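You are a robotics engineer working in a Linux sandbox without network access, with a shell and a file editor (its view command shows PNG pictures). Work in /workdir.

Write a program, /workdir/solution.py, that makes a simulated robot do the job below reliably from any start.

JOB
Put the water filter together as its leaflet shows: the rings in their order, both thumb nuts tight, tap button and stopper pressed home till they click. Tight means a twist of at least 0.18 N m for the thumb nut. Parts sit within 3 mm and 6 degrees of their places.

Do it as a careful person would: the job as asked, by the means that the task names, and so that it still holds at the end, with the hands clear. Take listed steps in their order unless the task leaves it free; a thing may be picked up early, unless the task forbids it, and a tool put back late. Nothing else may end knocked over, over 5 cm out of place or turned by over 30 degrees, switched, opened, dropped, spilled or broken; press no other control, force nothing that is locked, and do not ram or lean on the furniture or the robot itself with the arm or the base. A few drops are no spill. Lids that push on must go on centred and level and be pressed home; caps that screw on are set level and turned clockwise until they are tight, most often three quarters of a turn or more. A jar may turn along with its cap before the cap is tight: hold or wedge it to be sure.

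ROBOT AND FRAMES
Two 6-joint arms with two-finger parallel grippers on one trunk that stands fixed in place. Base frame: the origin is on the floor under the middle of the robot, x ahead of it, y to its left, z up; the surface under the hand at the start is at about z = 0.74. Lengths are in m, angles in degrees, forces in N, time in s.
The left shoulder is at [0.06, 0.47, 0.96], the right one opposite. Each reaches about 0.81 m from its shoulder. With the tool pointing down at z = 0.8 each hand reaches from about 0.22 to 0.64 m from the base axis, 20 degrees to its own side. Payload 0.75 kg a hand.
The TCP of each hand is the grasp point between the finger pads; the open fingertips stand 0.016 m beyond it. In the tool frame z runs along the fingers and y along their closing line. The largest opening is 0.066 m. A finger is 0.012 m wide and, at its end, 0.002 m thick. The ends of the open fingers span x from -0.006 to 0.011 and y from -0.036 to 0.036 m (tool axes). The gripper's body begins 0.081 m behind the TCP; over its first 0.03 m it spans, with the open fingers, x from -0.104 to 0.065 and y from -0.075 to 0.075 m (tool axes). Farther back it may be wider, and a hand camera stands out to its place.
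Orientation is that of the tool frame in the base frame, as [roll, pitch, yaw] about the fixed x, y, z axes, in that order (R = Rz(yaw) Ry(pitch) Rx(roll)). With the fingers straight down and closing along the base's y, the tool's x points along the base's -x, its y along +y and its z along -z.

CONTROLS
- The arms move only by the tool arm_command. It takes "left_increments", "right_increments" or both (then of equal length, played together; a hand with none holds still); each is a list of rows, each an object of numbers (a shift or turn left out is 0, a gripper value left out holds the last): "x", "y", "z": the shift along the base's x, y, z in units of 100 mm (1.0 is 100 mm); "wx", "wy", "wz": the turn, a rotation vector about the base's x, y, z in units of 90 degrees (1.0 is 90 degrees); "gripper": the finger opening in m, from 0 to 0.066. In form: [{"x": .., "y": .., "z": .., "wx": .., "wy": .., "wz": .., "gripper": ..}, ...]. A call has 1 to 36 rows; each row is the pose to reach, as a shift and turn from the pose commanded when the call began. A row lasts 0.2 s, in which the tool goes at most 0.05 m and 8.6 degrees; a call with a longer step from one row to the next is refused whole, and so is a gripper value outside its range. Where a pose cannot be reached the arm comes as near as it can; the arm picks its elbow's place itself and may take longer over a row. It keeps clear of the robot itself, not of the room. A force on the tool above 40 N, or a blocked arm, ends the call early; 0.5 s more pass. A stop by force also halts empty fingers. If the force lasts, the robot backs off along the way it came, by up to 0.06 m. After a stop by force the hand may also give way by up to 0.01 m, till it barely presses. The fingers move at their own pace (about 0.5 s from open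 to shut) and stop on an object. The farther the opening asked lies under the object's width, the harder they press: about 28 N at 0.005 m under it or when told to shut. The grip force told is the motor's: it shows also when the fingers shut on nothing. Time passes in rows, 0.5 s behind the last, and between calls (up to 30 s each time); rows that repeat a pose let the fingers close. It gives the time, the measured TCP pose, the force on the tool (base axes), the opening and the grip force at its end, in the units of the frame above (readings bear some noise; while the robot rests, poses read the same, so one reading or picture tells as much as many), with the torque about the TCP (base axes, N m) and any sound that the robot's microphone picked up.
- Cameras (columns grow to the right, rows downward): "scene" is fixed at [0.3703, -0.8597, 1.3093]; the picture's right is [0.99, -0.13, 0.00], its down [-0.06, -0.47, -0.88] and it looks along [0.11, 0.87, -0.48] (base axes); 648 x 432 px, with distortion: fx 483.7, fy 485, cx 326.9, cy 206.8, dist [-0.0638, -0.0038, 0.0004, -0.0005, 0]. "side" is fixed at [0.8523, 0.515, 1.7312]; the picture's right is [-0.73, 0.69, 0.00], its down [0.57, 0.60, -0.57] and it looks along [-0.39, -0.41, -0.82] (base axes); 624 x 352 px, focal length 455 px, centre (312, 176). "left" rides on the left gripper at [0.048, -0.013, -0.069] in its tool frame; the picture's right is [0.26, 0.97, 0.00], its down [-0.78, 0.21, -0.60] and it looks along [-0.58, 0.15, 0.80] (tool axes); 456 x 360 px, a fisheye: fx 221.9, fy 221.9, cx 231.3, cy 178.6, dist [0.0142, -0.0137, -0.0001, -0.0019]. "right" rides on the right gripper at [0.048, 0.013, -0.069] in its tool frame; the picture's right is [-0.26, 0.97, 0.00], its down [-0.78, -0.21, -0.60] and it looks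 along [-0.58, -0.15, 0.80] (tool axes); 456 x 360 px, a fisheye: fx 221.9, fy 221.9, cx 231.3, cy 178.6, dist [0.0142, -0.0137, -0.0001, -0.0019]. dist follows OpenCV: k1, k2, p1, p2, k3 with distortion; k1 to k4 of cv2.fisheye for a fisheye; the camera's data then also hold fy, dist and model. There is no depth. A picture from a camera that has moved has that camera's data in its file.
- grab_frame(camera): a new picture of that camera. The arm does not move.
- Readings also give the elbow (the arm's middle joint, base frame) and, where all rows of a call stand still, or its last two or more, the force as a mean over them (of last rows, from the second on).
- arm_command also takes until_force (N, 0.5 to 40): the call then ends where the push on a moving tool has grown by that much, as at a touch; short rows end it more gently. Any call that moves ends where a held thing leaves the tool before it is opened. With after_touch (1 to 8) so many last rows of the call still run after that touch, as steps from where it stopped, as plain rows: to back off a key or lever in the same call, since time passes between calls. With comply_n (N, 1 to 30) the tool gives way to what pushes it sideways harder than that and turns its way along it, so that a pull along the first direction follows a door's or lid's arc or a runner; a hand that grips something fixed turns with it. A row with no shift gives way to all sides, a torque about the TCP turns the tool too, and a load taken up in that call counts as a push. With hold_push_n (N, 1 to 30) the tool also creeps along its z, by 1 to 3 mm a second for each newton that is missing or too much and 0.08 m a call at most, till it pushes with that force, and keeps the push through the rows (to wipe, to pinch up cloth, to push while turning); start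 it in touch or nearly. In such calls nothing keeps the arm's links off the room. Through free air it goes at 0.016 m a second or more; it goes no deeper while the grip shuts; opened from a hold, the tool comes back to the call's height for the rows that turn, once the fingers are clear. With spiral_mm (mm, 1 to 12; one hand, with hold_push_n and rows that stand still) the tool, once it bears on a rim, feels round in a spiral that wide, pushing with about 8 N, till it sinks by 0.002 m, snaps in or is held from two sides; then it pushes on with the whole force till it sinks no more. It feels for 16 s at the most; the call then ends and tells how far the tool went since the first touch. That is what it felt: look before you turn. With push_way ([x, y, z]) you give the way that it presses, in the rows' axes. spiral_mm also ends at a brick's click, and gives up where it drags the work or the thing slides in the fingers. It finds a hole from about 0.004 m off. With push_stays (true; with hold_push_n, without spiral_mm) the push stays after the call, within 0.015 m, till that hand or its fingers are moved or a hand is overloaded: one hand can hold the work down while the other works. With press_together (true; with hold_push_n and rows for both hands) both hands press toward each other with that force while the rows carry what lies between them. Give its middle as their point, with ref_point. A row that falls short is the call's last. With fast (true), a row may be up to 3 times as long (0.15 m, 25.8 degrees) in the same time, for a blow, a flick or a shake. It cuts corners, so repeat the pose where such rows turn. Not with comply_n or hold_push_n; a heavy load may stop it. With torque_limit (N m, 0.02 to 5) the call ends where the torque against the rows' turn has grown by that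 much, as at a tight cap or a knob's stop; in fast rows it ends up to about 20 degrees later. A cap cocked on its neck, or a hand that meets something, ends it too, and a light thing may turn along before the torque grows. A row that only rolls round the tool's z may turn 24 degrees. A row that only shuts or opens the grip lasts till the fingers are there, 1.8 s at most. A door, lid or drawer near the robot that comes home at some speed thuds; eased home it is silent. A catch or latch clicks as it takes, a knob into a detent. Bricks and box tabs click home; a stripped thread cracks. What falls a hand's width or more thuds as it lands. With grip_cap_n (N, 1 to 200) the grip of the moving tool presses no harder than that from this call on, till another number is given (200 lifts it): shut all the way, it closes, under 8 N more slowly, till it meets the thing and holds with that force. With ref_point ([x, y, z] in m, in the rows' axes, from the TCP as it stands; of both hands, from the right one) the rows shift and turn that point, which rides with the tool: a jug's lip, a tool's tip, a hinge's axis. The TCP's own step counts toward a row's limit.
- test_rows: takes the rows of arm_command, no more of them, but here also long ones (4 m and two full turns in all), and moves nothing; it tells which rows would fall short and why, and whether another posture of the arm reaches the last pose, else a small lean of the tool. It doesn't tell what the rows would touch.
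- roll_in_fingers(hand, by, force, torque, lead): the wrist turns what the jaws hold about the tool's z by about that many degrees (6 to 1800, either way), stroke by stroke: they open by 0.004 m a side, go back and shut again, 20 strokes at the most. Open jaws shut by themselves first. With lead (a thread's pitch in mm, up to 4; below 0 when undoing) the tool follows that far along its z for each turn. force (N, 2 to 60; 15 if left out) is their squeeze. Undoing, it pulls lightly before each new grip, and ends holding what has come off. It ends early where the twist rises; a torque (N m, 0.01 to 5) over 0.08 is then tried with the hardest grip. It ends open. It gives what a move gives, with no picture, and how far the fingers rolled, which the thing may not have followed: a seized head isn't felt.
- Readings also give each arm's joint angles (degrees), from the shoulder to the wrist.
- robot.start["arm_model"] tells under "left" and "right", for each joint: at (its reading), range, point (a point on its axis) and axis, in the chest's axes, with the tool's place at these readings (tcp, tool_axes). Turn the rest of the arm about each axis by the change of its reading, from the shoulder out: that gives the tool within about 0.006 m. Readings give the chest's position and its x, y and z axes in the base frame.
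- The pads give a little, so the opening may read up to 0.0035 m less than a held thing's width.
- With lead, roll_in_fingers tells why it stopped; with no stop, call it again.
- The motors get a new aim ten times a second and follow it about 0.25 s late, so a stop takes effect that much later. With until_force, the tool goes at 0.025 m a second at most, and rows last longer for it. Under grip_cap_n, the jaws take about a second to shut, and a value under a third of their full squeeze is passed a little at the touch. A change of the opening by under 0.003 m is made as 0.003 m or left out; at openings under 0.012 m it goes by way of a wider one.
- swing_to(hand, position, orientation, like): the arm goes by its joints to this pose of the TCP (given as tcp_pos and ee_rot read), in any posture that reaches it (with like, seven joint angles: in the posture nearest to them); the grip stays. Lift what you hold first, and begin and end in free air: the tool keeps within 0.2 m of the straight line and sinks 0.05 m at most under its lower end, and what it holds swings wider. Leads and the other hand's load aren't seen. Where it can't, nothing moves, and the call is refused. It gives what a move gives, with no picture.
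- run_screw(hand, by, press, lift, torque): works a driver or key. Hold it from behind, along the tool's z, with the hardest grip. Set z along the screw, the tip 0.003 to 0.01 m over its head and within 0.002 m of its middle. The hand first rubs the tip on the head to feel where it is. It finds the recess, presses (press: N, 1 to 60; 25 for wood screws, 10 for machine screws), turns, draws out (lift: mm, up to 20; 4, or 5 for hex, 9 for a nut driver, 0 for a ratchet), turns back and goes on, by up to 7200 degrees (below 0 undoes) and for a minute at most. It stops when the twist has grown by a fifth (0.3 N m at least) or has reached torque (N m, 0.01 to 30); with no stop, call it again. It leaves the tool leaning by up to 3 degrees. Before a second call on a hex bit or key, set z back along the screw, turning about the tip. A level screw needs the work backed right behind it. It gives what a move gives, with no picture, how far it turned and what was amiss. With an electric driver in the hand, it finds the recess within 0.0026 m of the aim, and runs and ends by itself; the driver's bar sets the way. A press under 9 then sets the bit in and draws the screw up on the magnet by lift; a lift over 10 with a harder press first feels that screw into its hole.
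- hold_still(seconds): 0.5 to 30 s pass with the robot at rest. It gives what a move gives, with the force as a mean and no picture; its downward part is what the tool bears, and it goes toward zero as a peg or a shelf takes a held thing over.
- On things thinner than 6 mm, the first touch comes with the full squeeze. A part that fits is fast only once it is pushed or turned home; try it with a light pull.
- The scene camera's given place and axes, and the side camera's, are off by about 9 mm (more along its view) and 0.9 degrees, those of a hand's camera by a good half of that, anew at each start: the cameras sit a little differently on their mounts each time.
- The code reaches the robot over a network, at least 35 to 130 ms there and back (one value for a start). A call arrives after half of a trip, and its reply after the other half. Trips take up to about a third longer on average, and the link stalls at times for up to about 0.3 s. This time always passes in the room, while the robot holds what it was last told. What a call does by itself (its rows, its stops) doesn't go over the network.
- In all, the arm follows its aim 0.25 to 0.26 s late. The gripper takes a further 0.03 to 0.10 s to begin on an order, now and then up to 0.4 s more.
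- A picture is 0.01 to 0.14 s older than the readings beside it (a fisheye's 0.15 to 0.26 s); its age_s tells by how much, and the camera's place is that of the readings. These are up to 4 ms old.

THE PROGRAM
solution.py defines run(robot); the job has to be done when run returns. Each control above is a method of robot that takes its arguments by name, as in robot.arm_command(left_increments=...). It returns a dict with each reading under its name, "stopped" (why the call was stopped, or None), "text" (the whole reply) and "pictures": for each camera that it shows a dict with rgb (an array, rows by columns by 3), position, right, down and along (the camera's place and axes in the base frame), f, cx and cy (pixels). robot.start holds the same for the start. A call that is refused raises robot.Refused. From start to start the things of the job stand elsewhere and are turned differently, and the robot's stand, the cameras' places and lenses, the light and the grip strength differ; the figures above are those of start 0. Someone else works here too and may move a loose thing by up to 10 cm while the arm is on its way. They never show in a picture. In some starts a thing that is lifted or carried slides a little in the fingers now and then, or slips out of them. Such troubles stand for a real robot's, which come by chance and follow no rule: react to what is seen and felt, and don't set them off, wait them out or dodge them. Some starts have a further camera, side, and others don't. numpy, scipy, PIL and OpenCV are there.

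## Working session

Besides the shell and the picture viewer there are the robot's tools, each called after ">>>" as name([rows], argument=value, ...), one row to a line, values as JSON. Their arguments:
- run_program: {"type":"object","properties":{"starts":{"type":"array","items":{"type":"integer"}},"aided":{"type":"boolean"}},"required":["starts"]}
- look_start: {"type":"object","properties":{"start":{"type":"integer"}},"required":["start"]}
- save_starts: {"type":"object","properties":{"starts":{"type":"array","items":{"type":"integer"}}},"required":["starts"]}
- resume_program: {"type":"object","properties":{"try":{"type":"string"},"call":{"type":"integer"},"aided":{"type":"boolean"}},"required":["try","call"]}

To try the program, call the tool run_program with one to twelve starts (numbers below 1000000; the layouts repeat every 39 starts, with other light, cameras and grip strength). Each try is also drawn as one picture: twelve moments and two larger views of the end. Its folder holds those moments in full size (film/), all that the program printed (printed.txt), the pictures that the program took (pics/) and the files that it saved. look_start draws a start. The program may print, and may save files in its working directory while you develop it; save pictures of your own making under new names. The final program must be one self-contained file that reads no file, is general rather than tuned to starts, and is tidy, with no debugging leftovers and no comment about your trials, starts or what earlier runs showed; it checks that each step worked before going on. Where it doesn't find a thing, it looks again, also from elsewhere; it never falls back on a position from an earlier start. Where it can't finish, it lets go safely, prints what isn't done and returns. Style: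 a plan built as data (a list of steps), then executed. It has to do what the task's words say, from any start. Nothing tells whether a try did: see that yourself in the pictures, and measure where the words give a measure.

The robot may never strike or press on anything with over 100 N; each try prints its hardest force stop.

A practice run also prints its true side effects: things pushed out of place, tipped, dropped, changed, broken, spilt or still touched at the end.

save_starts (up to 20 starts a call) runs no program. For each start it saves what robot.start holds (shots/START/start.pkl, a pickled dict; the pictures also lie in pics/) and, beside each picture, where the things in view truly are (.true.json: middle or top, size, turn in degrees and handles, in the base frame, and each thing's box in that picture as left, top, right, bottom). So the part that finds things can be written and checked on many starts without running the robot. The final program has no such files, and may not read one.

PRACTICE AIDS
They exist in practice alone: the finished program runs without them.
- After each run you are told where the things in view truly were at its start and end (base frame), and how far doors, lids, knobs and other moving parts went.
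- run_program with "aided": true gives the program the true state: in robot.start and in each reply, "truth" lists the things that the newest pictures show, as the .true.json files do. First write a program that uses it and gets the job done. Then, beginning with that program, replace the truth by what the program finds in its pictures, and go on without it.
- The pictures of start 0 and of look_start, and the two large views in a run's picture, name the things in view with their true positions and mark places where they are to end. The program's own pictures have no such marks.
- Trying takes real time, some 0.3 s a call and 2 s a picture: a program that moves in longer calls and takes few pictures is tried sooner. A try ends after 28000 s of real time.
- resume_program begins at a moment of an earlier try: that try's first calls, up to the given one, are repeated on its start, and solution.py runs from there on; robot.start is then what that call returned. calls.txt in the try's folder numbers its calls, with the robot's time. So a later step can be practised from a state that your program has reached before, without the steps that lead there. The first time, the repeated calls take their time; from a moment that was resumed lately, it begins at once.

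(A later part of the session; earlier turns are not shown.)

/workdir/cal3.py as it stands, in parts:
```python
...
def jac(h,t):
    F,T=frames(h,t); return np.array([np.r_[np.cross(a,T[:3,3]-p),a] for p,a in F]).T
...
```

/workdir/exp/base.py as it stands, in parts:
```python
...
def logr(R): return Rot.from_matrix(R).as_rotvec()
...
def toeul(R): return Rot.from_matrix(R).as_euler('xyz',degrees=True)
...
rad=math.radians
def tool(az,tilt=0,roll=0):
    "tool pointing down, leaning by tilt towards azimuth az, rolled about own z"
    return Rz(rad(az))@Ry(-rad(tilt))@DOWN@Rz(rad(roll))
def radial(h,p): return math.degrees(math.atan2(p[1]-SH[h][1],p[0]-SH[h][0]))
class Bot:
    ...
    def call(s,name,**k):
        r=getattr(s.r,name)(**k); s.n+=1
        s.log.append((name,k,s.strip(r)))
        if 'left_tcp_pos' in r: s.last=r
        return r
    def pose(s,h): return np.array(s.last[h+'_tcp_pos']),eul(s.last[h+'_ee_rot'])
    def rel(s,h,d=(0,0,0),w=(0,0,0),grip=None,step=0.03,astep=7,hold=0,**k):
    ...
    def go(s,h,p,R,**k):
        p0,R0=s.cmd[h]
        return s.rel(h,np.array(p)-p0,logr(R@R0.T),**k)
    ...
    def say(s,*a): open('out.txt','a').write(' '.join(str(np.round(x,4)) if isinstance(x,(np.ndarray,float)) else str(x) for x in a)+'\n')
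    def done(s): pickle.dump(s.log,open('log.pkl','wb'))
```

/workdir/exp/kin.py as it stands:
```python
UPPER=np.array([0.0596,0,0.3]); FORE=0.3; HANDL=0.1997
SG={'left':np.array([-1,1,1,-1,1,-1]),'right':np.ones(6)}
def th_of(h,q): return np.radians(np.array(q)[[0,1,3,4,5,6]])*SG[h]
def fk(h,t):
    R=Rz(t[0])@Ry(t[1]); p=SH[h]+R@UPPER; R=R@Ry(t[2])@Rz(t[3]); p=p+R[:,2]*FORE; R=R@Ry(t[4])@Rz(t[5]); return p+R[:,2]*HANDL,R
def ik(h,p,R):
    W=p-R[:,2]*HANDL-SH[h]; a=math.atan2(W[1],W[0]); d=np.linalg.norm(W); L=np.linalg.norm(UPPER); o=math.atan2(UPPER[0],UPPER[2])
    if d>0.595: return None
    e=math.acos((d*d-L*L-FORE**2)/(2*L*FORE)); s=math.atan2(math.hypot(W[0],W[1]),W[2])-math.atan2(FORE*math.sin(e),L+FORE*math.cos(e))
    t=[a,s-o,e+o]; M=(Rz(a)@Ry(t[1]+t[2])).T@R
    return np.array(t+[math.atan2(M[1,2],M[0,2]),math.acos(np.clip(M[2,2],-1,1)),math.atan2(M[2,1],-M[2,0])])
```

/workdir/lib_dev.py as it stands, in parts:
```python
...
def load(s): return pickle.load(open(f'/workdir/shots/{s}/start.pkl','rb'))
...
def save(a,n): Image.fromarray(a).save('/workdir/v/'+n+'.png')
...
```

```bash
cd /workdir; cat runs/006_start0/out.txt
```

```text
arr cmd [ 0. -0.  0.] pos [-3.4  0.5 -6.6] rot [ 0.3  1.5 -0.4] lag [-0.2 -0.2 -0.5  1.1 -0.7 -0.5] [-12.4, 11.2, -4.0]
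zero cmd [ 0. -0.  0.] pos [-3.  -0.4 -5.9] rot [ 0.1  1.4 -0.4] lag [-0.2 -0.4 -0.1  1.2 -0.7 -0.6] [-13.3, 11.8, -5.5]
zero cmd [ 0. -0.  0.] pos [-2.9 -0.4 -5.8] rot [ 0.1  1.4 -0.4] lag [-0.2 -0.4 -0.1  1.2 -0.7 -0.6] [-12.8, 11.8, -4.5]
zero cmd [ 0. -0.  0.] pos [-2.8 -0.4 -5.7] rot [ 0.1  1.4 -0.4] lag [-0.2 -0.4 -0.1  1.2 -0.7 -0.6] [-12.8, 11.2, -4.9]
hold10 cmd [ 0. -0.  0.] pos [-1.3 -0.5 -5.5] rot [ 0.1  1.3 -0.4] lag [-0.3 -0.6  0.2  1.2 -0.7 -0.7] [-7.4, 6.3, -2.5]
x cmd [ 2. -0.  0.] pos [-1.3 -0.6 -5.7] rot [ 0.1  1.3 -0.5] lag [-0.1 -0.2 -0.4  1.1 -0.5 -0.6] [-14.3, 13.2, -5.8]
x cmd [ 4. -0.  0.] pos [ 0.  -1.4 -5.9] rot [ 0.1  1.3 -0.5] lag [-0.1 -0.2 -0.4  1.1 -0.5 -0.6] [-14.6, 11.8, -6.6]
x cmd [ 6. -0.  0.] pos [ 3.1 -0.9 -6.8] rot [ 0.1  1.3 -0.5] lag [-0.1 -0.4 -0.2  1.1 -0.4 -0.6] [-14.7, 13.4, -5.5]
x cmd [ 8. -0.  0.] pos [ 5.4  0.3 -6.1] rot [-0.   1.4 -0.5] lag [-0.3 -0.2 -0.5  1.3 -0.3 -0.7] [-15.5, 13.2, -5.4]
x cmd [10. -0.  0.] pos [ 6.9 -0.7 -5.4] rot [-0.   1.4 -0.6] lag [-0.1 -0.3 -0.2  1.2 -0.6 -0.6] [-14.9, 12.9, -6.4]
x cmd [ 8. -0.  0.] pos [ 7.8 -1.5 -4.8] rot [-0.2  1.2 -0.5] lag [-0.3 -0.9  0.8  1.3 -0.7 -0.7] [4.5, -5.3, 4.7]
x cmd [ 6. -0.  0.] pos [  7.1  -0.8 -10.8] rot [ 0.1  1.5 -0.5] lag [-0.4 -1.3  0.6  1.3 -0.6 -0.9] [9.6, -9.0, 4.9]
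x cmd [ 4. -0.  0.] pos [  6.6  -0.1 -14. ] rot [ 0.5  1.8 -0.5] lag [-0.6 -1.7  0.8  1.3 -0.8 -1.1] [14.8, -11.7, 4.8]
x cmd [ 2. -0.  0.] pos [  5.3   1.6 -18. ] rot [ 0.7  2.1 -0.4] lag [-0.7 -1.8  0.2  1.3 -0.5 -1.1] [16.5, -14.9, 3.6]
x cmd [ 0. -0.  0.] pos [  4.6   2.3 -18.1] rot [ 0.8  2.  -0.2] lag [-0.9 -1.9  0.3  1.4 -0.5 -1.1] [17.5, -14.1, 3.3]
x cmd [-2. -0.  0.] pos [  2.5   2.1 -18.5] rot [ 0.8  2.  -0.3] lag [-0.8 -1.9  0.3  1.4 -0.4 -1.2] [16.8, -14.3, 4.9]
x cmd [-4. -0.  0.] pos [  0.3   1.4 -18.3] rot [ 0.7  1.9 -0.3] lag [-0.8 -1.9  0.4  1.4 -0.5 -1.1] [16.8, -14.0, 4.5]
x cmd [-6. -0.  0.] pos [ -1.7   1.4 -17.7] rot [ 0.7  1.9 -0.3] lag [-0.7 -1.9  0.6  1.4 -0.6 -1.1] [16.1, -14.5, 4.3]
x cmd [-8. -0.  0.] pos [ -4.1   1.7 -17.3] rot [ 0.8  2.  -0.2] lag [-0.8 -1.9  0.4  1.3 -0.7 -1.1] [15.9, -13.7, 3.9]
x cmd [-6. -0.  0.] pos [ -4.2   1.6 -17.3] rot [ 0.7  1.9 -0.3] lag [-0.6 -1.5 -0.2  1.3 -0.3 -0.9] [7.1, -6.6, 0.6]
x cmd [-4. -0.  0.] pos [ -4.    1.3 -15. ] rot [ 0.6  1.9 -0.2] lag [-0.5 -1.  -0.6  1.3 -0.2 -0.7] [-7.0, 6.5, -6.2]
x cmd [-2. -0.  0.] pos [ -3.5   0.7 -11.2] rot [ 0.3  1.6 -0.2] lag [-0.3 -0.6 -0.7  1.2 -0.2 -0.6] [-10.1, 9.1, -5.0]
x cmd [ 0. -0.  0.] pos [-3.  -0.1 -7.7] rot [ 0.1  1.4 -0.4] lag [-0.2 -0.2 -0.8  1.2 -0.2 -0.6] [-13.7, 11.3, -6.9]
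y cmd [0. 2. 0.] pos [-2.2 -0.1 -7.3] rot [-0.   1.3 -0.5] lag [-0.1 -0.6 -0.   1.2 -0.3 -0.6] [5.5, -6.7, 4.1]
y cmd [0. 4. 0.] pos [-2.3  0.6 -9.3] rot [ 0.1  1.4 -0.5] lag [ 0.1 -1.   0.4  1.1 -0.5 -0.5] [7.6, -8.3, 3.9]
y cmd [0. 6. 0.] pos [ -1.7   2.6 -13.6] rot [ 0.5  1.8 -0.5] lag [ 0.  -1.3  0.2  1.1 -0.5 -0.6] [12.0, -12.1, 3.1]
y cmd [0. 8. 0.] pos [ -1.2   4.1 -15.1] rot [ 0.5  1.9 -0.6] lag [-0.  -1.7  0.6  1.1 -0.7 -0.6] [13.0, -12.8, 3.3]
y cmd [ 0. 10.  0.] pos [ -0.1   8.3 -16.9] rot [ 0.7  2.1 -0.5] lag [-0.2 -1.7  0.3  1.2 -0.7 -0.8] [15.2, -15.4, 5.0]
y cmd [0. 8. 0.] pos [  0.    8.5 -16.9] rot [ 0.7  2.1 -0.5] lag [-0.4 -1.3 -0.4  1.3 -0.3 -1. ] [8.8, -7.6, 1.7]
y cmd [0. 6. 0.] pos [  0.2   8.6 -15.4] rot [ 0.7  2.  -0.4] lag [-0.6 -0.9 -0.8  1.4 -0.3 -1.2] [-5.0, 6.1, -5.8]
y cmd [0. 4. 0.] pos [  1.1   8.2 -11.9] rot [ 0.4  1.7 -0.2] lag [-0.7 -0.6 -0.7  1.3 -0.3 -1. ] [-7.8, 8.7, -4.3]
y cmd [0. 2. 0.] pos [  0.5   6.8 -10.2] rot [ 0.4  1.6 -0.2] lag [-0.7 -0.2 -1.2  1.3 -0.  -1. ] [-10.0, 10.4, -4.9]
y cmd [ 0. -0.  0.] pos [ 0.2  4.4 -6.3] rot [ 0.1  1.3 -0.3] lag [-0.7  0.  -1.   1.3 -0.2 -1. ] [-12.4, 13.2, -6.7]
y cmd [ 0. -2.  0.] pos [ 1.   2.7 -6.6] rot [ 0.1  1.3 -0.2] lag [-0.8 -0.1 -0.8  1.3 -0.2 -1.1] [-11.7, 13.2, -5.9]
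y cmd [ 0. -4.  0.] pos [ 0.9  2.  -6.1] rot [ 0.1  1.3 -0.3] lag [-0.9  0.2 -1.2  1.4 -0.1 -1.2] [-12.7, 13.4, -5.7]
y cmd [ 0. -6.  0.] pos [ 0.7 -1.8 -5.3] rot [ 0.1  1.3 -0.3] lag [-0.8 -0.1 -0.5  1.3 -0.5 -1. ] [-13.1, 14.5, -6.0]
y cmd [ 0. -8.  0.] pos [ 0.7 -4.2 -6.1] rot [ 0.1  1.3 -0.2] lag [-0.6 -0.2 -0.5  1.3 -0.4 -0.9] [-13.0, 14.2, -5.8]
y cmd [ 0. -6.  0.] pos [ 0.6 -4.6 -6. ] rot [ 0.1  1.3 -0.2] lag [-0.5 -0.7  0.4  1.2 -0.7 -0.7] [-4.1, 4.0, -0.8]
y cmd [ 0. -4.  0.] pos [ -0.1  -4.5 -11.2] rot [ 0.3  1.6 -0.2] lag [-0.3 -1.1  0.2  1.2 -0.5 -0.6] [10.0, -9.6, 4.4]
y cmd [ 0. -2.  0.] pos [ -0.5  -4.2 -13.3] rot [ 0.5  1.8 -0.3] lag [-0.1 -1.5  0.6  1.1 -0.7 -0.5] [12.6, -12.7, 4.9]
y cmd [ 0. -0.  0.] pos [ -1.1  -3.6 -17. ] rot [ 0.7  2.  -0.5] lag [ 0.  -1.9  0.5  1.1 -0.7 -0.6] [14.1, -15.3, 4.0]
z cmd [ 0. -0.  2.] pos [ -1.2  -3.4 -16.5] rot [ 0.7  2.  -0.5] lag [-0.1 -1.7 -0.1  1.1 -0.2 -0.6] [14.1, -14.9, 2.8]
z cmd [ 0. -0.  4.] pos [ -2.   -2.6 -16.7] rot [ 0.9  2.2 -0.5] lag [-0.1 -1.7 -0.6  1.2 -0.2 -0.6] [2.7, -3.5, -3.9]
z cmd [ 0. -0.  6.] pos [ -2.8  -1.9 -16.8] rot [ 1.1  2.4 -0.5] lag [-0.1 -1.5 -1.   1.2 -0.1 -0.6] [-0.5, -0.7, -4.9]
z cmd [ 0. -0.  8.] pos [ -2.1  -2.3 -10.9] rot [ 0.8  2.1 -0.5] lag [-0.1 -1.4 -0.6  1.2 -0.2 -0.6] [-2.4, 2.2, -5.1]
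z cmd [ 0. -0. 10.] pos [-2.3 -2.2 -7. ] rot [ 0.7  2.1 -0.5] lag [-0.1 -1.3 -0.4  1.2 -0.4 -0.6] [-4.5, 4.1, -5.6]
z cmd [ 0. -0.  8.] pos [-1.6 -2.7 -6.5] rot [ 0.6  1.9 -0.5] lag [-0.1 -1.4  0.2  1.2 -0.6 -0.6] [4.9, -5.4, 1.6]
z cmd [ 0. -0.  6.] pos [-1.3 -2.9 -6.3] rot [ 0.5  1.8 -0.5] lag [-0.1 -1.5  0.7  1.2 -1.  -0.6] [1.0, -2.7, 0.8]
z cmd [ 0. -0.  4.] pos [-0.6 -3.3 -6.2] rot [ 0.3  1.5 -0.5] lag [-0.1 -1.6  1.   1.2 -0.9 -0.6] [10.3, -11.3, 4.8]
z cmd [ 0. -0.  2.] pos [ -0.8  -3.1 -10.3] rot [ 0.5  1.8 -0.5] lag [-0.1 -1.6  0.8  1.2 -0.8 -0.6] [10.9, -12.2, 4.9]
z cmd [ 0. -0.  0.] pos [ -0.7  -3.3 -13. ] rot [ 0.5  1.8 -0.5] lag [-0.1 -1.7  0.8  1.2 -0.9 -0.6] [11.8, -12.4, 5.3]
z cmd [ 0. -0. -2.] pos [ -0.8  -2.9 -18.2] rot [ 0.6  1.9 -0.4] lag [-0.1 -1.7  0.4  1.2 -0.6 -0.6] [13.6, -13.1, 4.5]
z cmd [ 0. -0. -4.] pos [ -0.4  -3.1 -19.5] rot [ 0.5  1.8 -0.4] lag [-0.1 -1.7  0.6  1.2 -0.6 -0.6] [13.2, -13.2, 4.8]
z cmd [ 0. -0. -6.] pos [ -0.8  -3.  -22.4] rot [ 0.7  2.  -0.4] lag [-0.1 -1.7  0.5  1.2 -0.6 -0.6] [13.9, -14.1, 5.1]
z cmd [ 0. -0. -8.] pos [ -0.8  -2.6 -24.6] rot [ 0.7  2.  -0.4] lag [-0.1 -1.8  0.5  1.2 -0.6 -0.6] [13.2, -13.0, 2.8]
z cmd [ 0. -0. -6.] pos [ -1.1  -2.2 -24.8] rot [ 0.7  2.1 -0.4] lag [-0.1 -1.7  0.   1.2 -0.4 -0.6] [5.8, -5.5, -1.5]
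z cmd [ 0. -0. -4.] pos [ -2.1  -1.9 -25. ] rot [ 1.   2.3 -0.5] lag [-0.2 -1.7 -0.4  1.2 -0.3 -0.7] [-0.1, -2.5, -4.3]
z cmd [ 0. -0. -2.] pos [ -1.9  -1.4 -23. ] rot [ 1.   2.3 -0.5] lag [-0.2 -1.5 -0.6  1.2 -0.3 -0.7] [-1.7, 0.2, -4.6]
z cmd [ 0. -0.  0.] pos [ -2.   -1.3 -20.5] rot [ 1.   2.3 -0.5] lag [-0.2 -1.5 -0.6  1.2 -0.3 -0.7] [-2.5, 2.2, -5.8]
back cmd [ 0. -0.  0.] pos [ 0.3  3.7 -7.8] rot [0.2 1.1 0.4] lag [-0.5 -0.1 -1.1  0.6  0.  -0. ] [-12.0, 12.3, -5.5]
down cmd [0. 0. 0.] pos [  2.7  -1.7 -16.7] rot [0.9 1.9 0.1] lag [-0.3 -2.3  1.4  0.7 -1.2 -0.1] [15.7, -15.9, 3.9]
back cmd [ 0. -0.  0.] pos [-0.1  6.2 -5.6] rot [0.  1.2 0.4] lag [-0.7  0.5 -1.7  0.9  0.1 -0.3] [-12.3, 13.0, -5.0]
down cmd [0. 0. 0.] pos [  2.3   3.1 -17.2] rot [0.7 1.9 0.1] lag [-0.7 -1.3 -0.5  1.  -0.3 -0.5] [15.6, -15.1, 4.3]
back cmd [ 0. -0.  0.] pos [  1.3   3.  -11.8] rot [-0.1  1.2  0.2] lag [-0.6 -0.1 -1.9  1.1  1.  -0.5] [-12.4, 12.5, -4.5]
down cmd [0. 0. 0.] pos [  2.7   1.3 -19.8] rot [0.7 1.8 0. ] lag [-0.6 -1.5 -0.7  1.1  0.2 -0.6] [15.5, -15.6, 4.1]
```

```bash
cd /workdir; cat > exp/e4.py <<'E'
def run(robot):
    b=Bot(robot); h='left'
    try:
        b.go('right',[0.3,-0.35,1.05],tool(25))
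        P=np.array([0.46,0.1,1.04]); R0=tool(radial(h,P),30)
        r=b.call('swing_to',hand=h,position=P.tolist(),orientation=toeul(R0).tolist()); b.cmd[h]=(P,R0); b.say(r['text'][-400:])
        t=ik(h,P,R0); t0=t.copy(); out=[]
        def step(j,d):
            t[j]+=rad(d); b.go(h,*fk(h,t)); out.append(np.r_[j,np.degrees(t-t0),np.degrees(ik(h,*b.pose(h))-t0),b.pose(h)[0],b.last[h+'_force'],b.last[h+'_moment']])
        for j in (0,1,2):
            step(j,-2);step(j,2)
            for i in range(16): step(j,0.04)
            for i in range(16): step(j,-0.15)
            step(j,1.76)
        for j in (3,4,5):
            step(j,-2);step(j,2)
            for i in range(8): step(j,0.1)
            for i in range(8): step(j,-0.3)
            step(j,1.6)
        np.save('o.npy',np.array(out))
    finally: b.done()
E
cat exp/base.py exp/kin.py exp/e4.py > solution.py
```

```text
(no output)
```

>>> run_program(starts=[0], aided=true)

```text
start 0: the program ran to its end; ended at 140 s after 164 calls; force stops 0; side effects: none; picture: runs/007_start0/film.png
truly, at the start (base frame, m): filter base middle [0.417, 0.096, 0.861], turned -93.0 degrees; rubber seat middle [0.262, 0.379, 0.756], turned 15.0 degrees; mineral ring middle [0.235, 0.287, 0.759], turned 17.0 degrees; upper tank middle [0.547, 0.428, 0.804], turned -121.0 degrees; carbon ring middle [0.443, 0.241, 0.761], turned -71.0 degrees; ceramic candle middle [0.234, 0.073, 0.783], turned 157.0 degrees; rubber seat middle [0.271, -0.223, 0.756], turned -120.0 degrees; mineral ring middle [0.453, -0.323, 0.761], turned -106.0 degrees; carbon ring middle [0.224, -0.136, 0.761], turned 73.0 degrees; sand ring middle [0.356, 0.396, 0.761], turned 104.0 degrees; sand ring middle [0.366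, -0.04, 0.761], turned -144.0 degrees; ceramic candle middle [0.301, -0.109, 0.783], turned -176.0 degrees; tank lid middle [0.443, -0.186, 0.769], turned -93.0 degrees; thumb nut middle [0.403, 0.515, 0.76], turned -81.0 degrees; thumb nut middle [0.284, -0.334, 0.76], turned -125.0 degrees; filler stopper middle [0.435, -0.058, 0.764], turned -111.0 degrees
truly, at the end (base frame, m): filter base middle [0.417, 0.096, 0.861], turned -93.0 degrees; rubber seat middle [0.262, 0.379, 0.756], turned 15.0 degrees; mineral ring middle [0.235, 0.287, 0.759], turned 17.0 degrees; upper tank middle [0.547, 0.428, 0.804], turned -121.0 degrees; carbon ring middle [0.443, 0.241, 0.761], turned -71.0 degrees; ceramic candle middle [0.234, 0.073, 0.783], turned 157.0 degrees; rubber seat middle [0.271, -0.223, 0.756], turned -120.0 degrees; mineral ring middle [0.453, -0.323, 0.761], turned -106.0 degrees; carbon ring middle [0.224, -0.136, 0.761], turned 73.0 degrees; sand ring middle [0.356, 0.396, 0.761], turned 104.0 degrees; sand ring middle [0.366, -0.04, 0.761], turned -144.0 degrees; ceramic candle middle [0.301, -0.109, 0.783], turned -176.0 degrees; tank lid middle [0.443, -0.186, 0.769], turned -93.0 degrees; thumb nut middle [0.403, 0.515, 0.76], turned -81.0 degrees; thumb nut middle [0.284, -0.334, 0.76], turned -125.0 degrees; filler stopper middle [0.435, -0.058, 0.764], turned -111.0 degrees
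```

```bash
cd /workdir; cat runs/007_start0/out.txt; python3 -c "
import numpy as np
np.set_printoptions(precision=2,suppress=True,linewidth=250)
o=np.load('runs/007_start0/o.npy')
for j in range(6):
    s=o[o[:,0]==j]; print(j,'cmd ',s[:,1+j]); print('  got ',s[:,7+j]); print('  others range',np.ptp(s[:,7:13],axis=0), 'first',s[0,7:13]-s[0,1:7]); print('  dist mm',np.linalg.norm(np.diff(s[:,13:16],axis=0),axis=1)*1e3)
"
```

```text
3701, 1.2281]
right_tcp_pos: [0.3009, -0.3466, 1.0521]
right_ee_rot: [179.1, 0.1, -155.2]
right_force: [6.5, 4.3, 2.5]
right_moment: [-0.02, -0.16, -0.1]
right_opening: 0.066
right_grasp_force: 0.1
right_joint angles: [26.5, -16.7, 0.0, 109.2, 0.9, 87.5, 1.6]
right_elbow: [0.034, -0.483, 1.2641]
chest position: [-0.0, -0.0001, 0.9601]
chest axes: [[1.0, 0.0, 0.0], [0.0, 1.0, 0.0], [0.0, 0.0, 1.0]]
0 cmd  [-2.    0.    0.04  0.08  0.12  0.16  0.2   0.24  0.28  0.32  0.36  0.4   0.44  0.48  0.52  0.56  0.6   0.64  0.49  0.34  0.19  0.04 -0.11 -0.26 -0.41 -0.56 -0.71 -0.86 -1.01 -1.16 -1.31 -1.46 -1.61 -1.76  0.  ]
  got  [-1.67  0.    0.01  0.03  0.05  0.03  0.03  0.04  0.05  0.06  0.04  0.11  0.13  0.18  0.21  0.25  0.51  0.5   0.51  0.51  0.5   0.49  0.35  0.22  0.07 -0.06 -0.21 -0.45 -0.62 -0.77 -0.78 -1.11 -1.2  -1.24 -0.12]
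  others range [2.18 0.49 0.64 0.66 0.58 0.53] first [ 0.33  0.39  1.03  0.02  0.08 -0.05]
  dist mm [14.65  0.14  0.44  1.77  0.22  0.14  0.1   0.1   0.22  0.22  0.36  0.2   0.57  1.6   0.3   1.75  0.14  0.1   0.1   0.42  0.98  1.28  1.35  1.85  1.12  1.88  2.62  1.92  1.15  0.92  2.77  1.36  0.66  9.49]
1 cmd  [-2.    0.    0.04  0.08  0.12  0.16  0.2   0.24  0.28  0.32  0.36  0.4   0.44  0.48  0.52  0.56  0.6   0.64  0.49  0.34  0.19  0.04 -0.11 -0.26 -0.41 -0.56 -0.71 -0.86 -1.01 -1.16 -1.31 -1.46 -1.61 -1.76  0.  ]
  got  [ 0.05  0.23  0.28  0.43  0.62  0.63  0.63  0.62  0.61  0.74  0.82  0.81  0.82  0.83  0.97  0.98  0.96  0.96  0.99  1.03  0.98  0.97  0.97  1.01  0.98  0.98  0.99  0.97  0.89  0.42  0.31  0.31 -0.19 -0.21 -0.2 ]
  others range [0.15 1.24 0.93 0.32 1.33 0.33] first [-0.1   2.05  0.55 -0.2   0.3   0.05]
  dist mm [1.2  0.71 2.04 2.22 0.1  0.3  0.6  0.32 1.32 0.32 0.64 0.1  0.37 1.79 0.1  0.14 0.37 0.36 1.07 0.71 0.41 0.33 0.73 1.06 0.51 0.57 0.81 0.22 4.61 1.05 0.67 4.12 0.51 2.75]
2 cmd  [-2.    0.    0.04  0.08  0.12  0.16  0.2   0.24  0.28  0.32  0.36  0.4   0.44  0.48  0.52  0.56  0.6   0.64  0.49  0.34  0.19  0.04 -0.11 -0.26 -0.41 -0.56 -0.71 -0.86 -1.01 -1.16 -1.31 -1.46 -1.61 -1.76 -0.  ]
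  got  [-0.09  1.29  1.36  1.41  1.31  1.33  1.44  1.34  1.38  1.42  1.47  1.39  1.39  1.39  1.4   1.4   1.35  1.41  1.44  1.34  1.32  1.4   1.01  0.91  0.91  0.85  0.81  0.44  0.43  0.26  0.24  0.   -0.32 -0.59  0.55]
  others range [0.1  0.56 2.06 0.38 0.85 0.18] first [ 0.01  0.08  1.91 -0.08 -0.29  0.16]
  dist mm [10.81  0.58  0.54  0.1   0.1   0.14  0.1   0.14  0.2   2.26  0.14  0.14  0.    0.1   0.14  0.84  0.22  0.2   0.86  0.71  0.14  1.66  0.3   0.37  1.37  0.37  2.59  1.42  0.57  1.51  1.24  2.12  2.24  8.43]
3 cmd  [-2.   0.   0.1  0.2  0.3  0.4  0.5  0.6  0.7  0.8  0.5  0.2 -0.1 -0.4 -0.7 -1.  -1.3 -1.6  0. ]
  got  [-1.98 -0.22 -0.08 -0.08  0.24  0.32  0.31  0.31  0.31  0.81  0.62  0.43  0.43 -0.56 -0.55 -1.07 -1.07 -1.7  -0.18]
  others range [0.08 0.1  0.48 2.79 0.8  0.13] first [0.06 0.63 0.65 0.02 0.11 0.28]
  dist mm [5.54 0.1  0.14 1.69 1.68 0.14 0.22 0.1  1.5  0.54 0.54 0.17 2.66 0.41 2.03 0.   1.57 4.67]
4 cmd  [-2.   0.   0.1  0.2  0.3  0.4  0.5  0.6  0.7  0.8  0.5  0.2 -0.1 -0.4 -0.7 -1.  -1.3 -1.6 -0. ]
  got  [-1.5  -0.25 -0.13 -0.15  0.11  0.07  0.05  0.18  0.18  0.61  0.61  0.59  0.2  -0.27 -0.48 -0.84 -0.92 -2.3  -0.62]
  others range [0.09 0.09 0.56 0.2  2.9  0.18] first [ 0.08  0.64  1.06 -0.13  0.5   0.26]
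  dist mm [4.73 0.24 0.1  1.17 0.33 0.1  0.14 0.   1.37 0.14 1.49 1.54 1.87 0.83 0.77 0.55 2.47 5.9 ]
5 cmd  [-2.  -0.   0.1  0.2  0.3  0.4  0.5  0.6  0.7  0.8  0.5  0.2 -0.1 -0.4 -0.7 -1.  -1.3 -1.6  0. ]
  got  [-1.4  -0.55 -0.39  0.12  0.12  0.12  0.49  0.49  0.49  0.89  0.9   0.67  0.17 -0.02 -0.07 -0.2  -0.9  -1.   -0.09]
  others range [0.1  0.07 0.27 0.51 0.51 2.3 ] first [ 0.07  0.69  1.42  0.13 -0.42  0.6 ]
  dist mm [0.17 0.94 0.42 0.   0.   0.49 0.   0.   0.67 0.14 1.13 1.46 0.47 1.36 0.14 0.64 0.32 0.46]
```

```bash
cd /workdir; python3 -c "
from cal3 import *
np.set_printoptions(precision=2,suppress=True,linewidth=250)
o=np.load('runs/007_start0/o.npy'); h='left'
P=np.array([0.46,0.1,1.04]); t0=ik(h,P,tool(radial(h,P),30)); J=jac(h,t0)
for j in (0,1,2):
  for r in o[o[:,0]==j][1::(2 if j==0 else 1)][:(40 if j==1 else 20)]:
    print(j,r[1+j].round(2),'got',r[7:13],'xyz',(r[13:16]-P)*1e3,'tau',J[:3,:3].T@r[16:19],r[19:22])
"
```

```text
0 0.0 got [ 0.    0.58  0.81 -0.37  0.32  0.23] xyz [ -2.9   1.2 -11.6] tau [-0.1   0.65  2.86] [-0.04 -0.01  0.09]
0 0.08 got [ 0.03  0.68  0.62 -0.45  0.4   0.38] xyz [ -2.5   0.9 -11.4] tau [-0.55  1.22  4.37] [-0.14 -0.11  0.11]
0 0.16 got [0.03 0.71 0.58 0.21 0.42 0.11] xyz [ -1.1   2.2 -11.4] tau [0.28 0.96 3.12] [-0.09 -0.03 -0.08]
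0 0.24 got [0.04 0.67 0.64 0.2  0.29 0.13] xyz [ -0.9   2.2 -11.3] tau [-0.37  0.63  2.4 ] [-0.05 -0.13 -0.02]
0 0.32 got [0.06 0.73 0.48 0.19 0.49 0.15] xyz [ -0.8   2.3 -11.1] tau [-0.41  1.31  3.82] [-0.09 -0.12 -0.04]
0 0.4 got [0.11 0.78 0.43 0.1  0.49 0.16] xyz [ -0.5   2.3 -11.2] tau [-0.54  0.61  3.12] [0.05 0.02 0.06]
0 0.48 got [0.18 0.76 0.5  0.12 0.35 0.12] xyz [  0.1   2.7 -11.2] tau [-0.47  0.46  2.97] [-0.02 -0.01  0.08]
0 0.56 got [ 0.25  0.8   0.44  0.07 -0.04  0.03] xyz [  1.5   2.1 -10.6] tau [-0.35 -0.98 -0.73] [ 0.1  -0.02 -0.02]
0 0.64 got [ 0.5   0.81  0.42 -0.14  0.07  0.1 ] xyz [  2.5   3.6 -10.7] tau [0.21 0.27 1.73] [-0.09 -0.07  0.04]
0 0.34 got [ 0.51  0.79  0.46 -0.14  0.05  0.11] xyz [  2.5   3.7 -10.8] tau [-0.43 -0.89 -0.26] [ 0.06  0.12 -0.03]
0 0.04 got [ 0.49  0.83  0.43  0.04  0.35 -0.09] xyz [  2.2   4.5 -11.4] tau [ 0.63 -0.02  1.06] [-0.14  0.01  0.03]
0 -0.26 got [ 0.22  0.85  0.43  0.03  0.32 -0.06] xyz [  0.5   2.5 -11.6] tau [ 0.33 -0.   -0.16] [ 0.11 -0.01  0.01]
0 -0.56 got [-0.06  0.82  0.46  0.01 -0.09 -0.03] xyz [ -0.5  -0.2 -10.9] tau [ 0.84 -0.17 -0.61] [-0.03  0.01 -0.07]
0 -0.86 got [-0.45  0.85  0.44  0.01  0.41 -0.02] xyz [ -4.1  -2.  -11.8] tau [ 0.03 -0.44  0.03] [-0.04 -0.12  0.06]
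0 -1.16 got [-0.77  0.81  0.56  0.14 -0.06 -0.11] xyz [ -5.2  -4.6 -11.4] tau [ 0.6  -0.59 -1.13] [ 0.02 -0.01 -0.02]
0 -1.46 got [-1.11  0.84  0.41 -0.02  0.15 -0.15] xyz [ -7.8  -7.2 -11.1] tau [ 0.54 -0.27 -1.05] [-0.02  0.03 -0.08]
0 -1.76 got [-1.24  0.79  0.6   0.06  0.01 -0.13] xyz [ -8.7  -7.7 -11.7] tau [ 0.74 -1.03 -2.47] [-0.01  0.1   0.  ]
1 0.0 got [-0.11  0.23  0.39 -0.2   0.18  0.04] xyz [-2.2 -0.1 -5.2] tau [ 0.36 -1.55 -0.55] [0.06 0.16 0.08]
1 0.04 got [-0.1   0.28  0.45 -0.2  -0.02  0.05] xyz [-1.8 -0.4 -5.7] tau [-0.75 -2.03 -1.27] [0.04 0.19 0.09]
1 0.08 got [-0.11  0.43  0.5  -0.08  0.07 -0.02] xyz [-1.8  0.  -7.7] tau [ 0.06 -0.96  0.4 ] [-0.15 -0.03  0.02]
1 0.12 got [-0.06  0.62  0.46 -0.16  0.42  0.15] xyz [-2.2  0.6 -9.8] tau [-0.14 -0.25  1.78] [-0.08  0.01  0.07]
1 0.16 got [-0.05  0.63  0.44 -0.16  0.42  0.16] xyz [-2.1  0.6 -9.8] tau [-0.34 -0.56  1.  ] [0.   0.09 0.04]
1 0.2 got [-0.05  0.63  0.46 -0.16  0.31  0.15] xyz [-1.9  0.4 -9.7] tau [-0.73 -1.02  0.23] [0.06 0.23 0.08]
1 0.24 got [-0.1   0.62  0.5  -0.02  0.08  0.03] xyz [-1.5  0.  -9.5] tau [-0.4  -2.14 -1.7 ] [ 0.07  0.2  -0.01]
1 0.28 got [-0.09  0.61  0.57 -0.02  0.02  0.05] xyz [-1.5  0.1 -9.8] tau [-0.34 -1.95 -1.81] [0.03 0.2  0.07]
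1 0.32 got [-0.08  0.74  0.6  -0.03 -0.04  0.06] xyz [ -1.3   0.  -11.1] tau [ 0.27 -0.86  0.69] [0.   0.03 0.  ]
1 0.36 got [-0.08  0.82  0.5  -0.03  0.08  0.07] xyz [ -1.2   0.  -11.4] tau [-0.12 -1.5  -0.68] [0.1  0.12 0.04]
1 0.4 got [-0.05  0.81  0.62 -0.05 -0.04  0.1 ] xyz [ -1.1   0.2 -12. ] tau [-0.65 -1.04  0.61] [0.06 0.05 0.07]
1 0.44 got [-0.05  0.82  0.64 -0.05 -0.06  0.1 ] xyz [ -1.1   0.2 -12.1] tau [-0.38 -0.49  1.  ] [0.04 0.03 0.09]
1 0.48 got [-0.04  0.83  0.64 -0.05 -0.16  0.11] xyz [ -0.8   0.  -12. ] tau [ 0.1  -1.46 -1.27] [0.13 0.13 0.06]
1 0.52 got [-0.09  0.97  0.6  -0.09  0.13 -0.  ] xyz [ -1.6   0.  -13.6] tau [-0.29 -0.63  0.63] [ 0.   -0.07  0.03]
1 0.56 got [-0.09  0.98  0.61 -0.09  0.11 -0.  ] xyz [ -1.6   0.  -13.7] tau [-0.47 -0.49  0.49] [ 0.03 -0.06  0.06]
1 0.6 got [-0.08  0.96  0.65 -0.09  0.09  0.01] xyz [ -1.6   0.1 -13.8] tau [ 0.04 -0.55  0.46] [ 0.01 -0.01  0.06]
1 0.64 got [-0.05  0.96  0.72 -0.23 -0.08  0.1 ] xyz [ -1.5  -0.2 -14. ] tau [-0.64 -1.44 -1.32] [0.05 0.03 0.11]
1 0.49 got [-0.03  0.99  0.69 -0.24  0.02  0.14] xyz [ -1.5   0.1 -14.2] tau [-0.14 -1.1   0.25] [-0.12 -0.09  0.14]
1 0.34 got [-0.02  1.03  0.58 -0.24  0.49  0.14] xyz [ -2.2   0.8 -14.6] tau [-0.15  0.4   2.59] [-0.07 -0.1   0.03]
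1 0.19 got [ 0.01  0.98  0.7  -0.32  0.13  0.29] xyz [ -1.7   0.4 -14.3] tau [-0.75 -0.65 -0.66] [0.11 0.07 0.11]
1 0.04 got [ 0.02  0.97  0.72 -0.32  0.22  0.31] xyz [ -1.9   0.7 -14.5] tau [-0.03  0.55  0.89] [-0.1  -0.09  0.05]
1 -0.11 got [-0.01  0.97  0.7  -0.19  0.33  0.21] xyz [ -2.    1.  -14.6] tau [-0.46  0.03  0.1 ] [0.09 0.16 0.07]
1 -0.26 got [-0.02  1.01  0.63 -0.    0.26  0.19] xyz [ -1.3   1.  -14.4] tau [-0.35  1.63  1.55] [-0.13 -0.1   0.06]
1 -0.41 got [-0.    0.98  0.59 -0.01  0.64  0.21] xyz [ -2.    1.8 -14.4] tau [-0.46  1.82  1.78] [0.   0.05 0.05]
1 -0.56 got [-0.01  0.98  0.55 -0.07  0.56  0.15] xyz [ -1.9   1.4 -14.1] tau [-0.48  2.08  1.32] [-0.02 -0.1   0.08]
1 -0.71 got [-0.    0.99  0.5  -0.07  0.81  0.15] xyz [ -2.3   1.8 -14.2] tau [-0.22  2.38  2.3 ] [-0.09 -0.11  0.06]
1 -0.86 got [ 0.03  0.97  0.52 -0.03  0.61  0.25] xyz [ -1.6   1.8 -13.8] tau [-0.27  1.46 -0.76] [ 0.04  0.11 -0.01]
1 -1.01 got [ 0.04  0.89  0.63 -0.03  0.48  0.26] xyz [ -1.6   1.9 -13.6] tau [ 0.82  1.41 -0.64] [-0.04  0.06  0.01]
1 -1.16 got [-0.03  0.42  0.76 -0.06 -0.08  0.12] xyz [-1.6  0.9 -9.1] tau [ 0.   -0.15 -3.69] [0.13 0.09 0.03]
1 -1.31 got [ 0.01  0.31  0.75 -0.08 -0.07  0.17] xyz [-1.5  1.2 -8.1] tau [-0.24  0.65 -2.72] [ 0.   -0.08  0.06]
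1 -1.46 got [ 0.05  0.31  0.74 -0.22  0.15  0.28] xyz [-2.   1.6 -8.3] tau [-0.67  1.87 -0.2 ] [-0.07 -0.12  0.06]
1 -1.61 got [ 0.03 -0.19  0.91 -0.03 -0.23  0.24] xyz [-1.8  1.9 -4.2] tau [ 0.45 -0.15 -3.87] [ 0.1   0.15 -0.01]
1 -1.76 got [ 0.02 -0.21  0.85 -0.03 -0.14  0.23] xyz [-1.9  1.9 -3.7] tau [-0.4   0.17 -3.62] [-0.02  0.03 -0.01]
1 0.0 got [ 0.01 -0.2   1.32 -0.08 -0.52  0.17] xyz [-2.4  2.  -6.4] tau [ 0.16 -1.84 -1.72] [0.13 0.09 0.  ]
2 0.0 got [ 0.02  0.15  1.29 -0.03 -0.44  0.23] xyz [-2.   2.  -9.6] tau [ 0.76 -1.49 -1.72] [ 0.01 -0.04 -0.04]
2 0.04 got [ 0.02  0.13  1.36 -0.03 -0.39  0.24] xyz [ -2.3   2.3 -10. ] tau [-0.58 -0.85 -0.7 ] [-0.12 -0.11 -0.07]
2 0.08 got [ 0.01  0.12  1.41 -0.02 -0.34  0.23] xyz [ -2.6   2.5 -10.4] tau [-0.43 -0.13  1.14] [-0.1  -0.09 -0.05]
2 0.12 got [ 0.01  0.18  1.31 -0.02 -0.2   0.23] xyz [ -2.6   2.5 -10.5] tau [-0.23 -0.77  0.31] [0.09 0.04 0.05]
2 0.16 got [ 0.01  0.19  1.33 -0.02 -0.21  0.23] xyz [ -2.6   2.5 -10.6] tau [-0.28 -1.33 -0.22] [0.09 0.11 0.  ]
2 0.2 got [ 0.02  0.14  1.44 -0.03 -0.39  0.24] xyz [ -2.5   2.5 -10.7] tau [ 0.24 -1.24 -0.77] [-0.04  0.01 -0.02]
2 0.24 got [ 0.02  0.2   1.34 -0.03 -0.24  0.24] xyz [ -2.5   2.5 -10.8] tau [ 0.4  -0.45 -0.12] [-0.01  0.01  0.  ]
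2 0.28 got [ 0.01  0.19  1.38 -0.02 -0.27  0.23] xyz [ -2.6   2.5 -10.9] tau [-0.53 -1.03 -0.6 ] [-0.02  0.   -0.03]
2 0.32 got [-0.    0.16  1.42 -0.01 -0.28  0.21] xyz [ -2.8   2.5 -10.9] tau [-0.07 -1.28 -0.86] [ 0.04  0.03 -0.01]
2 0.36 got [-0.01  0.28  1.47 -0.01  0.05  0.2 ] xyz [ -3.6   3.2 -12.9] tau [-0.44  0.35  2.37] [-0.08 -0.12  0.01]
2 0.4 got [ 0.03  0.32  1.39 -0.15  0.19  0.31] xyz [ -3.7   3.2 -13. ] tau [-0.47  0.39  2.45] [-0.02 -0.14  0.02]
2 0.44 got [-0.    0.34  1.39 -0.07  0.17  0.15] xyz [ -3.7   3.1 -13.1] tau [ 0.4  -1.02 -0.11] [ 0.14  0.07 -0.02]
2 0.48 got [-0.    0.34  1.39 -0.07  0.17  0.15] xyz [ -3.7   3.1 -13.1] tau [-0.2  -1.24 -0.11] [0.11 0.06 0.03]
2 0.52 got [-0.    0.34  1.4  -0.07  0.16  0.15] xyz [ -3.7   3.1 -13.2] tau [ 0.03 -0.81  0.23] [0.14 0.08 0.  ]
2 0.56 got [ 0.01  0.36  1.4  -0.08  0.14  0.16] xyz [ -3.6   3.1 -13.3] tau [-0.13 -1.06 -0.02] [0.11 0.09 0.  ]
2 0.6 got [ 0.06  0.39  1.35 -0.23 -0.04  0.29] xyz [ -3.    2.6 -13. ] tau [-0.49 -2.04 -2.27] [0.15 0.14 0.05]
2 0.64 got [ 0.07  0.38  1.41 -0.23 -0.09  0.3 ] xyz [ -3.    2.7 -13.2] tau [-0.79 -1.36 -1.67] [0.15 0.13 0.09]
2 0.49 got [ 0.07  0.39  1.44 -0.23 -0.12  0.3 ] xyz [ -3.    2.7 -13.4] tau [ 0.06 -0.37  0.87] [-0.11 -0.12  0.03]
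2 0.34 got [ 0.06  0.48  1.34 -0.23  0.18  0.29] xyz [ -3.4   3.  -14.1] tau [-0.8   0.57  3.22] [-0.09 -0.14  0.09]
2 0.19 got [ 0.05  0.55  1.32 -0.22  0.03  0.28] xyz [ -3.    2.5 -14.4] tau [-0.75 -0.11  1.09] [0.13 0.13 0.05]
```

```bash
cd /workdir; cat > exp/e5.py <<'E'
def run(robot):
    b=Bot(robot); h='left'
    try:
        b.go('right',[0.3,-0.35,1.05],tool(25))
        P=np.array([0.6,0.47,1.04]); R0=tool(0,30)
        r=b.call('swing_to',hand=h,position=P.tolist(),orientation=toeul(R0).tolist()); b.cmd[h]=(P,R0)
        t0=ik(h,P,R0)
        def rep(tag):
            r=b.call('hold_still',seconds=1.0); p,R=b.pose(h)
            b.say(tag,((b.cmd[h][0]-P)*1e3).round(2),np.degrees(logr(b.cmd[h][1]@R0.T)).round(2),'|',((p-P)*1e3).round(1),np.degrees(logr(R@R0.T)).round(1),r[h+'_mean force'])
        b.rel(h,[0.004,0,0]); rep('pre'); b.rel(h,[-0.003,0,0]); rep('pre')
        for i in range(14): b.rel(h,[-0.0002,0,0]); rep('x')
        for i in range(3):
            b.rel(h,[0.002,0,0]); rep('A'); b.rel(h,[-0.002,0,0]); rep('B')
        for i in range(10): b.rel(h,w=[0,rad(0.06),0]); rep('wy')
        b.rel(h,[0,0.01,0]); rep('pre')
        for i in range(16): b.rel(h,[0,0.0005,0]); rep('y')
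    finally: b.done()
E
cat exp/base.py exp/kin.py exp/e5.py > solution.py
```

```text
(no output)
```

>>> run_program(starts=[0], aided=true)

```text
start 0: the program ran to its end; ended at 124 s after 100 calls; force stops 0; side effects: none; picture: runs/008_start0/film.png
truly, at the start (base frame, m): filter base middle [0.417, 0.096, 0.861], turned -93.0 degrees; rubber seat middle [0.262, 0.379, 0.756], turned 15.0 degrees; mineral ring middle [0.235, 0.287, 0.759], turned 17.0 degrees; upper tank middle [0.547, 0.428, 0.804], turned -121.0 degrees; carbon ring middle [0.443, 0.241, 0.761], turned -71.0 degrees; ceramic candle middle [0.234, 0.073, 0.783], turned 157.0 degrees; rubber seat middle [0.271, -0.223, 0.756], turned -120.0 degrees; mineral ring middle [0.453, -0.323, 0.761], turned -106.0 degrees; carbon ring middle [0.224, -0.136, 0.761], turned 73.0 degrees; sand ring middle [0.356, 0.396, 0.761], turned 104.0 degrees; sand ring middle [0.366, -0.04, 0.761], turned -144.0 degrees; ceramic candle middle [0.301, -0.109, 0.783], turned -176.0 degrees; tank lid middle [0.443, -0.186, 0.769], turned -93.0 degrees; thumb nut middle [0.403, 0.515, 0.76], turned -81.0 degrees; thumb nut middle [0.284, -0.334, 0.76], turned -125.0 degrees; filler stopper middle [0.435, -0.058, 0.764], turned -111.0 degrees
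truly, at the end (base frame, m): filter base middle [0.417, 0.096, 0.861], turned -93.0 degrees; rubber seat middle [0.262, 0.379, 0.756], turned 15.0 degrees; mineral ring middle [0.235, 0.287, 0.759], turned 17.0 degrees; upper tank middle [0.547, 0.428, 0.804], turned -121.0 degrees; carbon ring middle [0.443, 0.241, 0.761], turned -71.0 degrees; ceramic candle middle [0.234, 0.073, 0.783], turned 157.0 degrees; rubber seat middle [0.271, -0.223, 0.756], turned -120.0 degrees; mineral ring middle [0.453, -0.323, 0.761], turned -106.0 degrees; carbon ring middle [0.224, -0.136, 0.761], turned 73.0 degrees; sand ring middle [0.356, 0.396, 0.761], turned 104.0 degrees; sand ring middle [0.366, -0.04, 0.761], turned -144.0 degrees; ceramic candle middle [0.301, -0.109, 0.783], turned -176.0 degrees; tank lid middle [0.443, -0.186, 0.769], turned -93.0 degrees; thumb nut middle [0.403, 0.515, 0.76], turned -81.0 degrees; thumb nut middle [0.284, -0.334, 0.76], turned -125.0 degrees; filler stopper middle [0.435, -0.058, 0.764], turned -111.0 degrees
```

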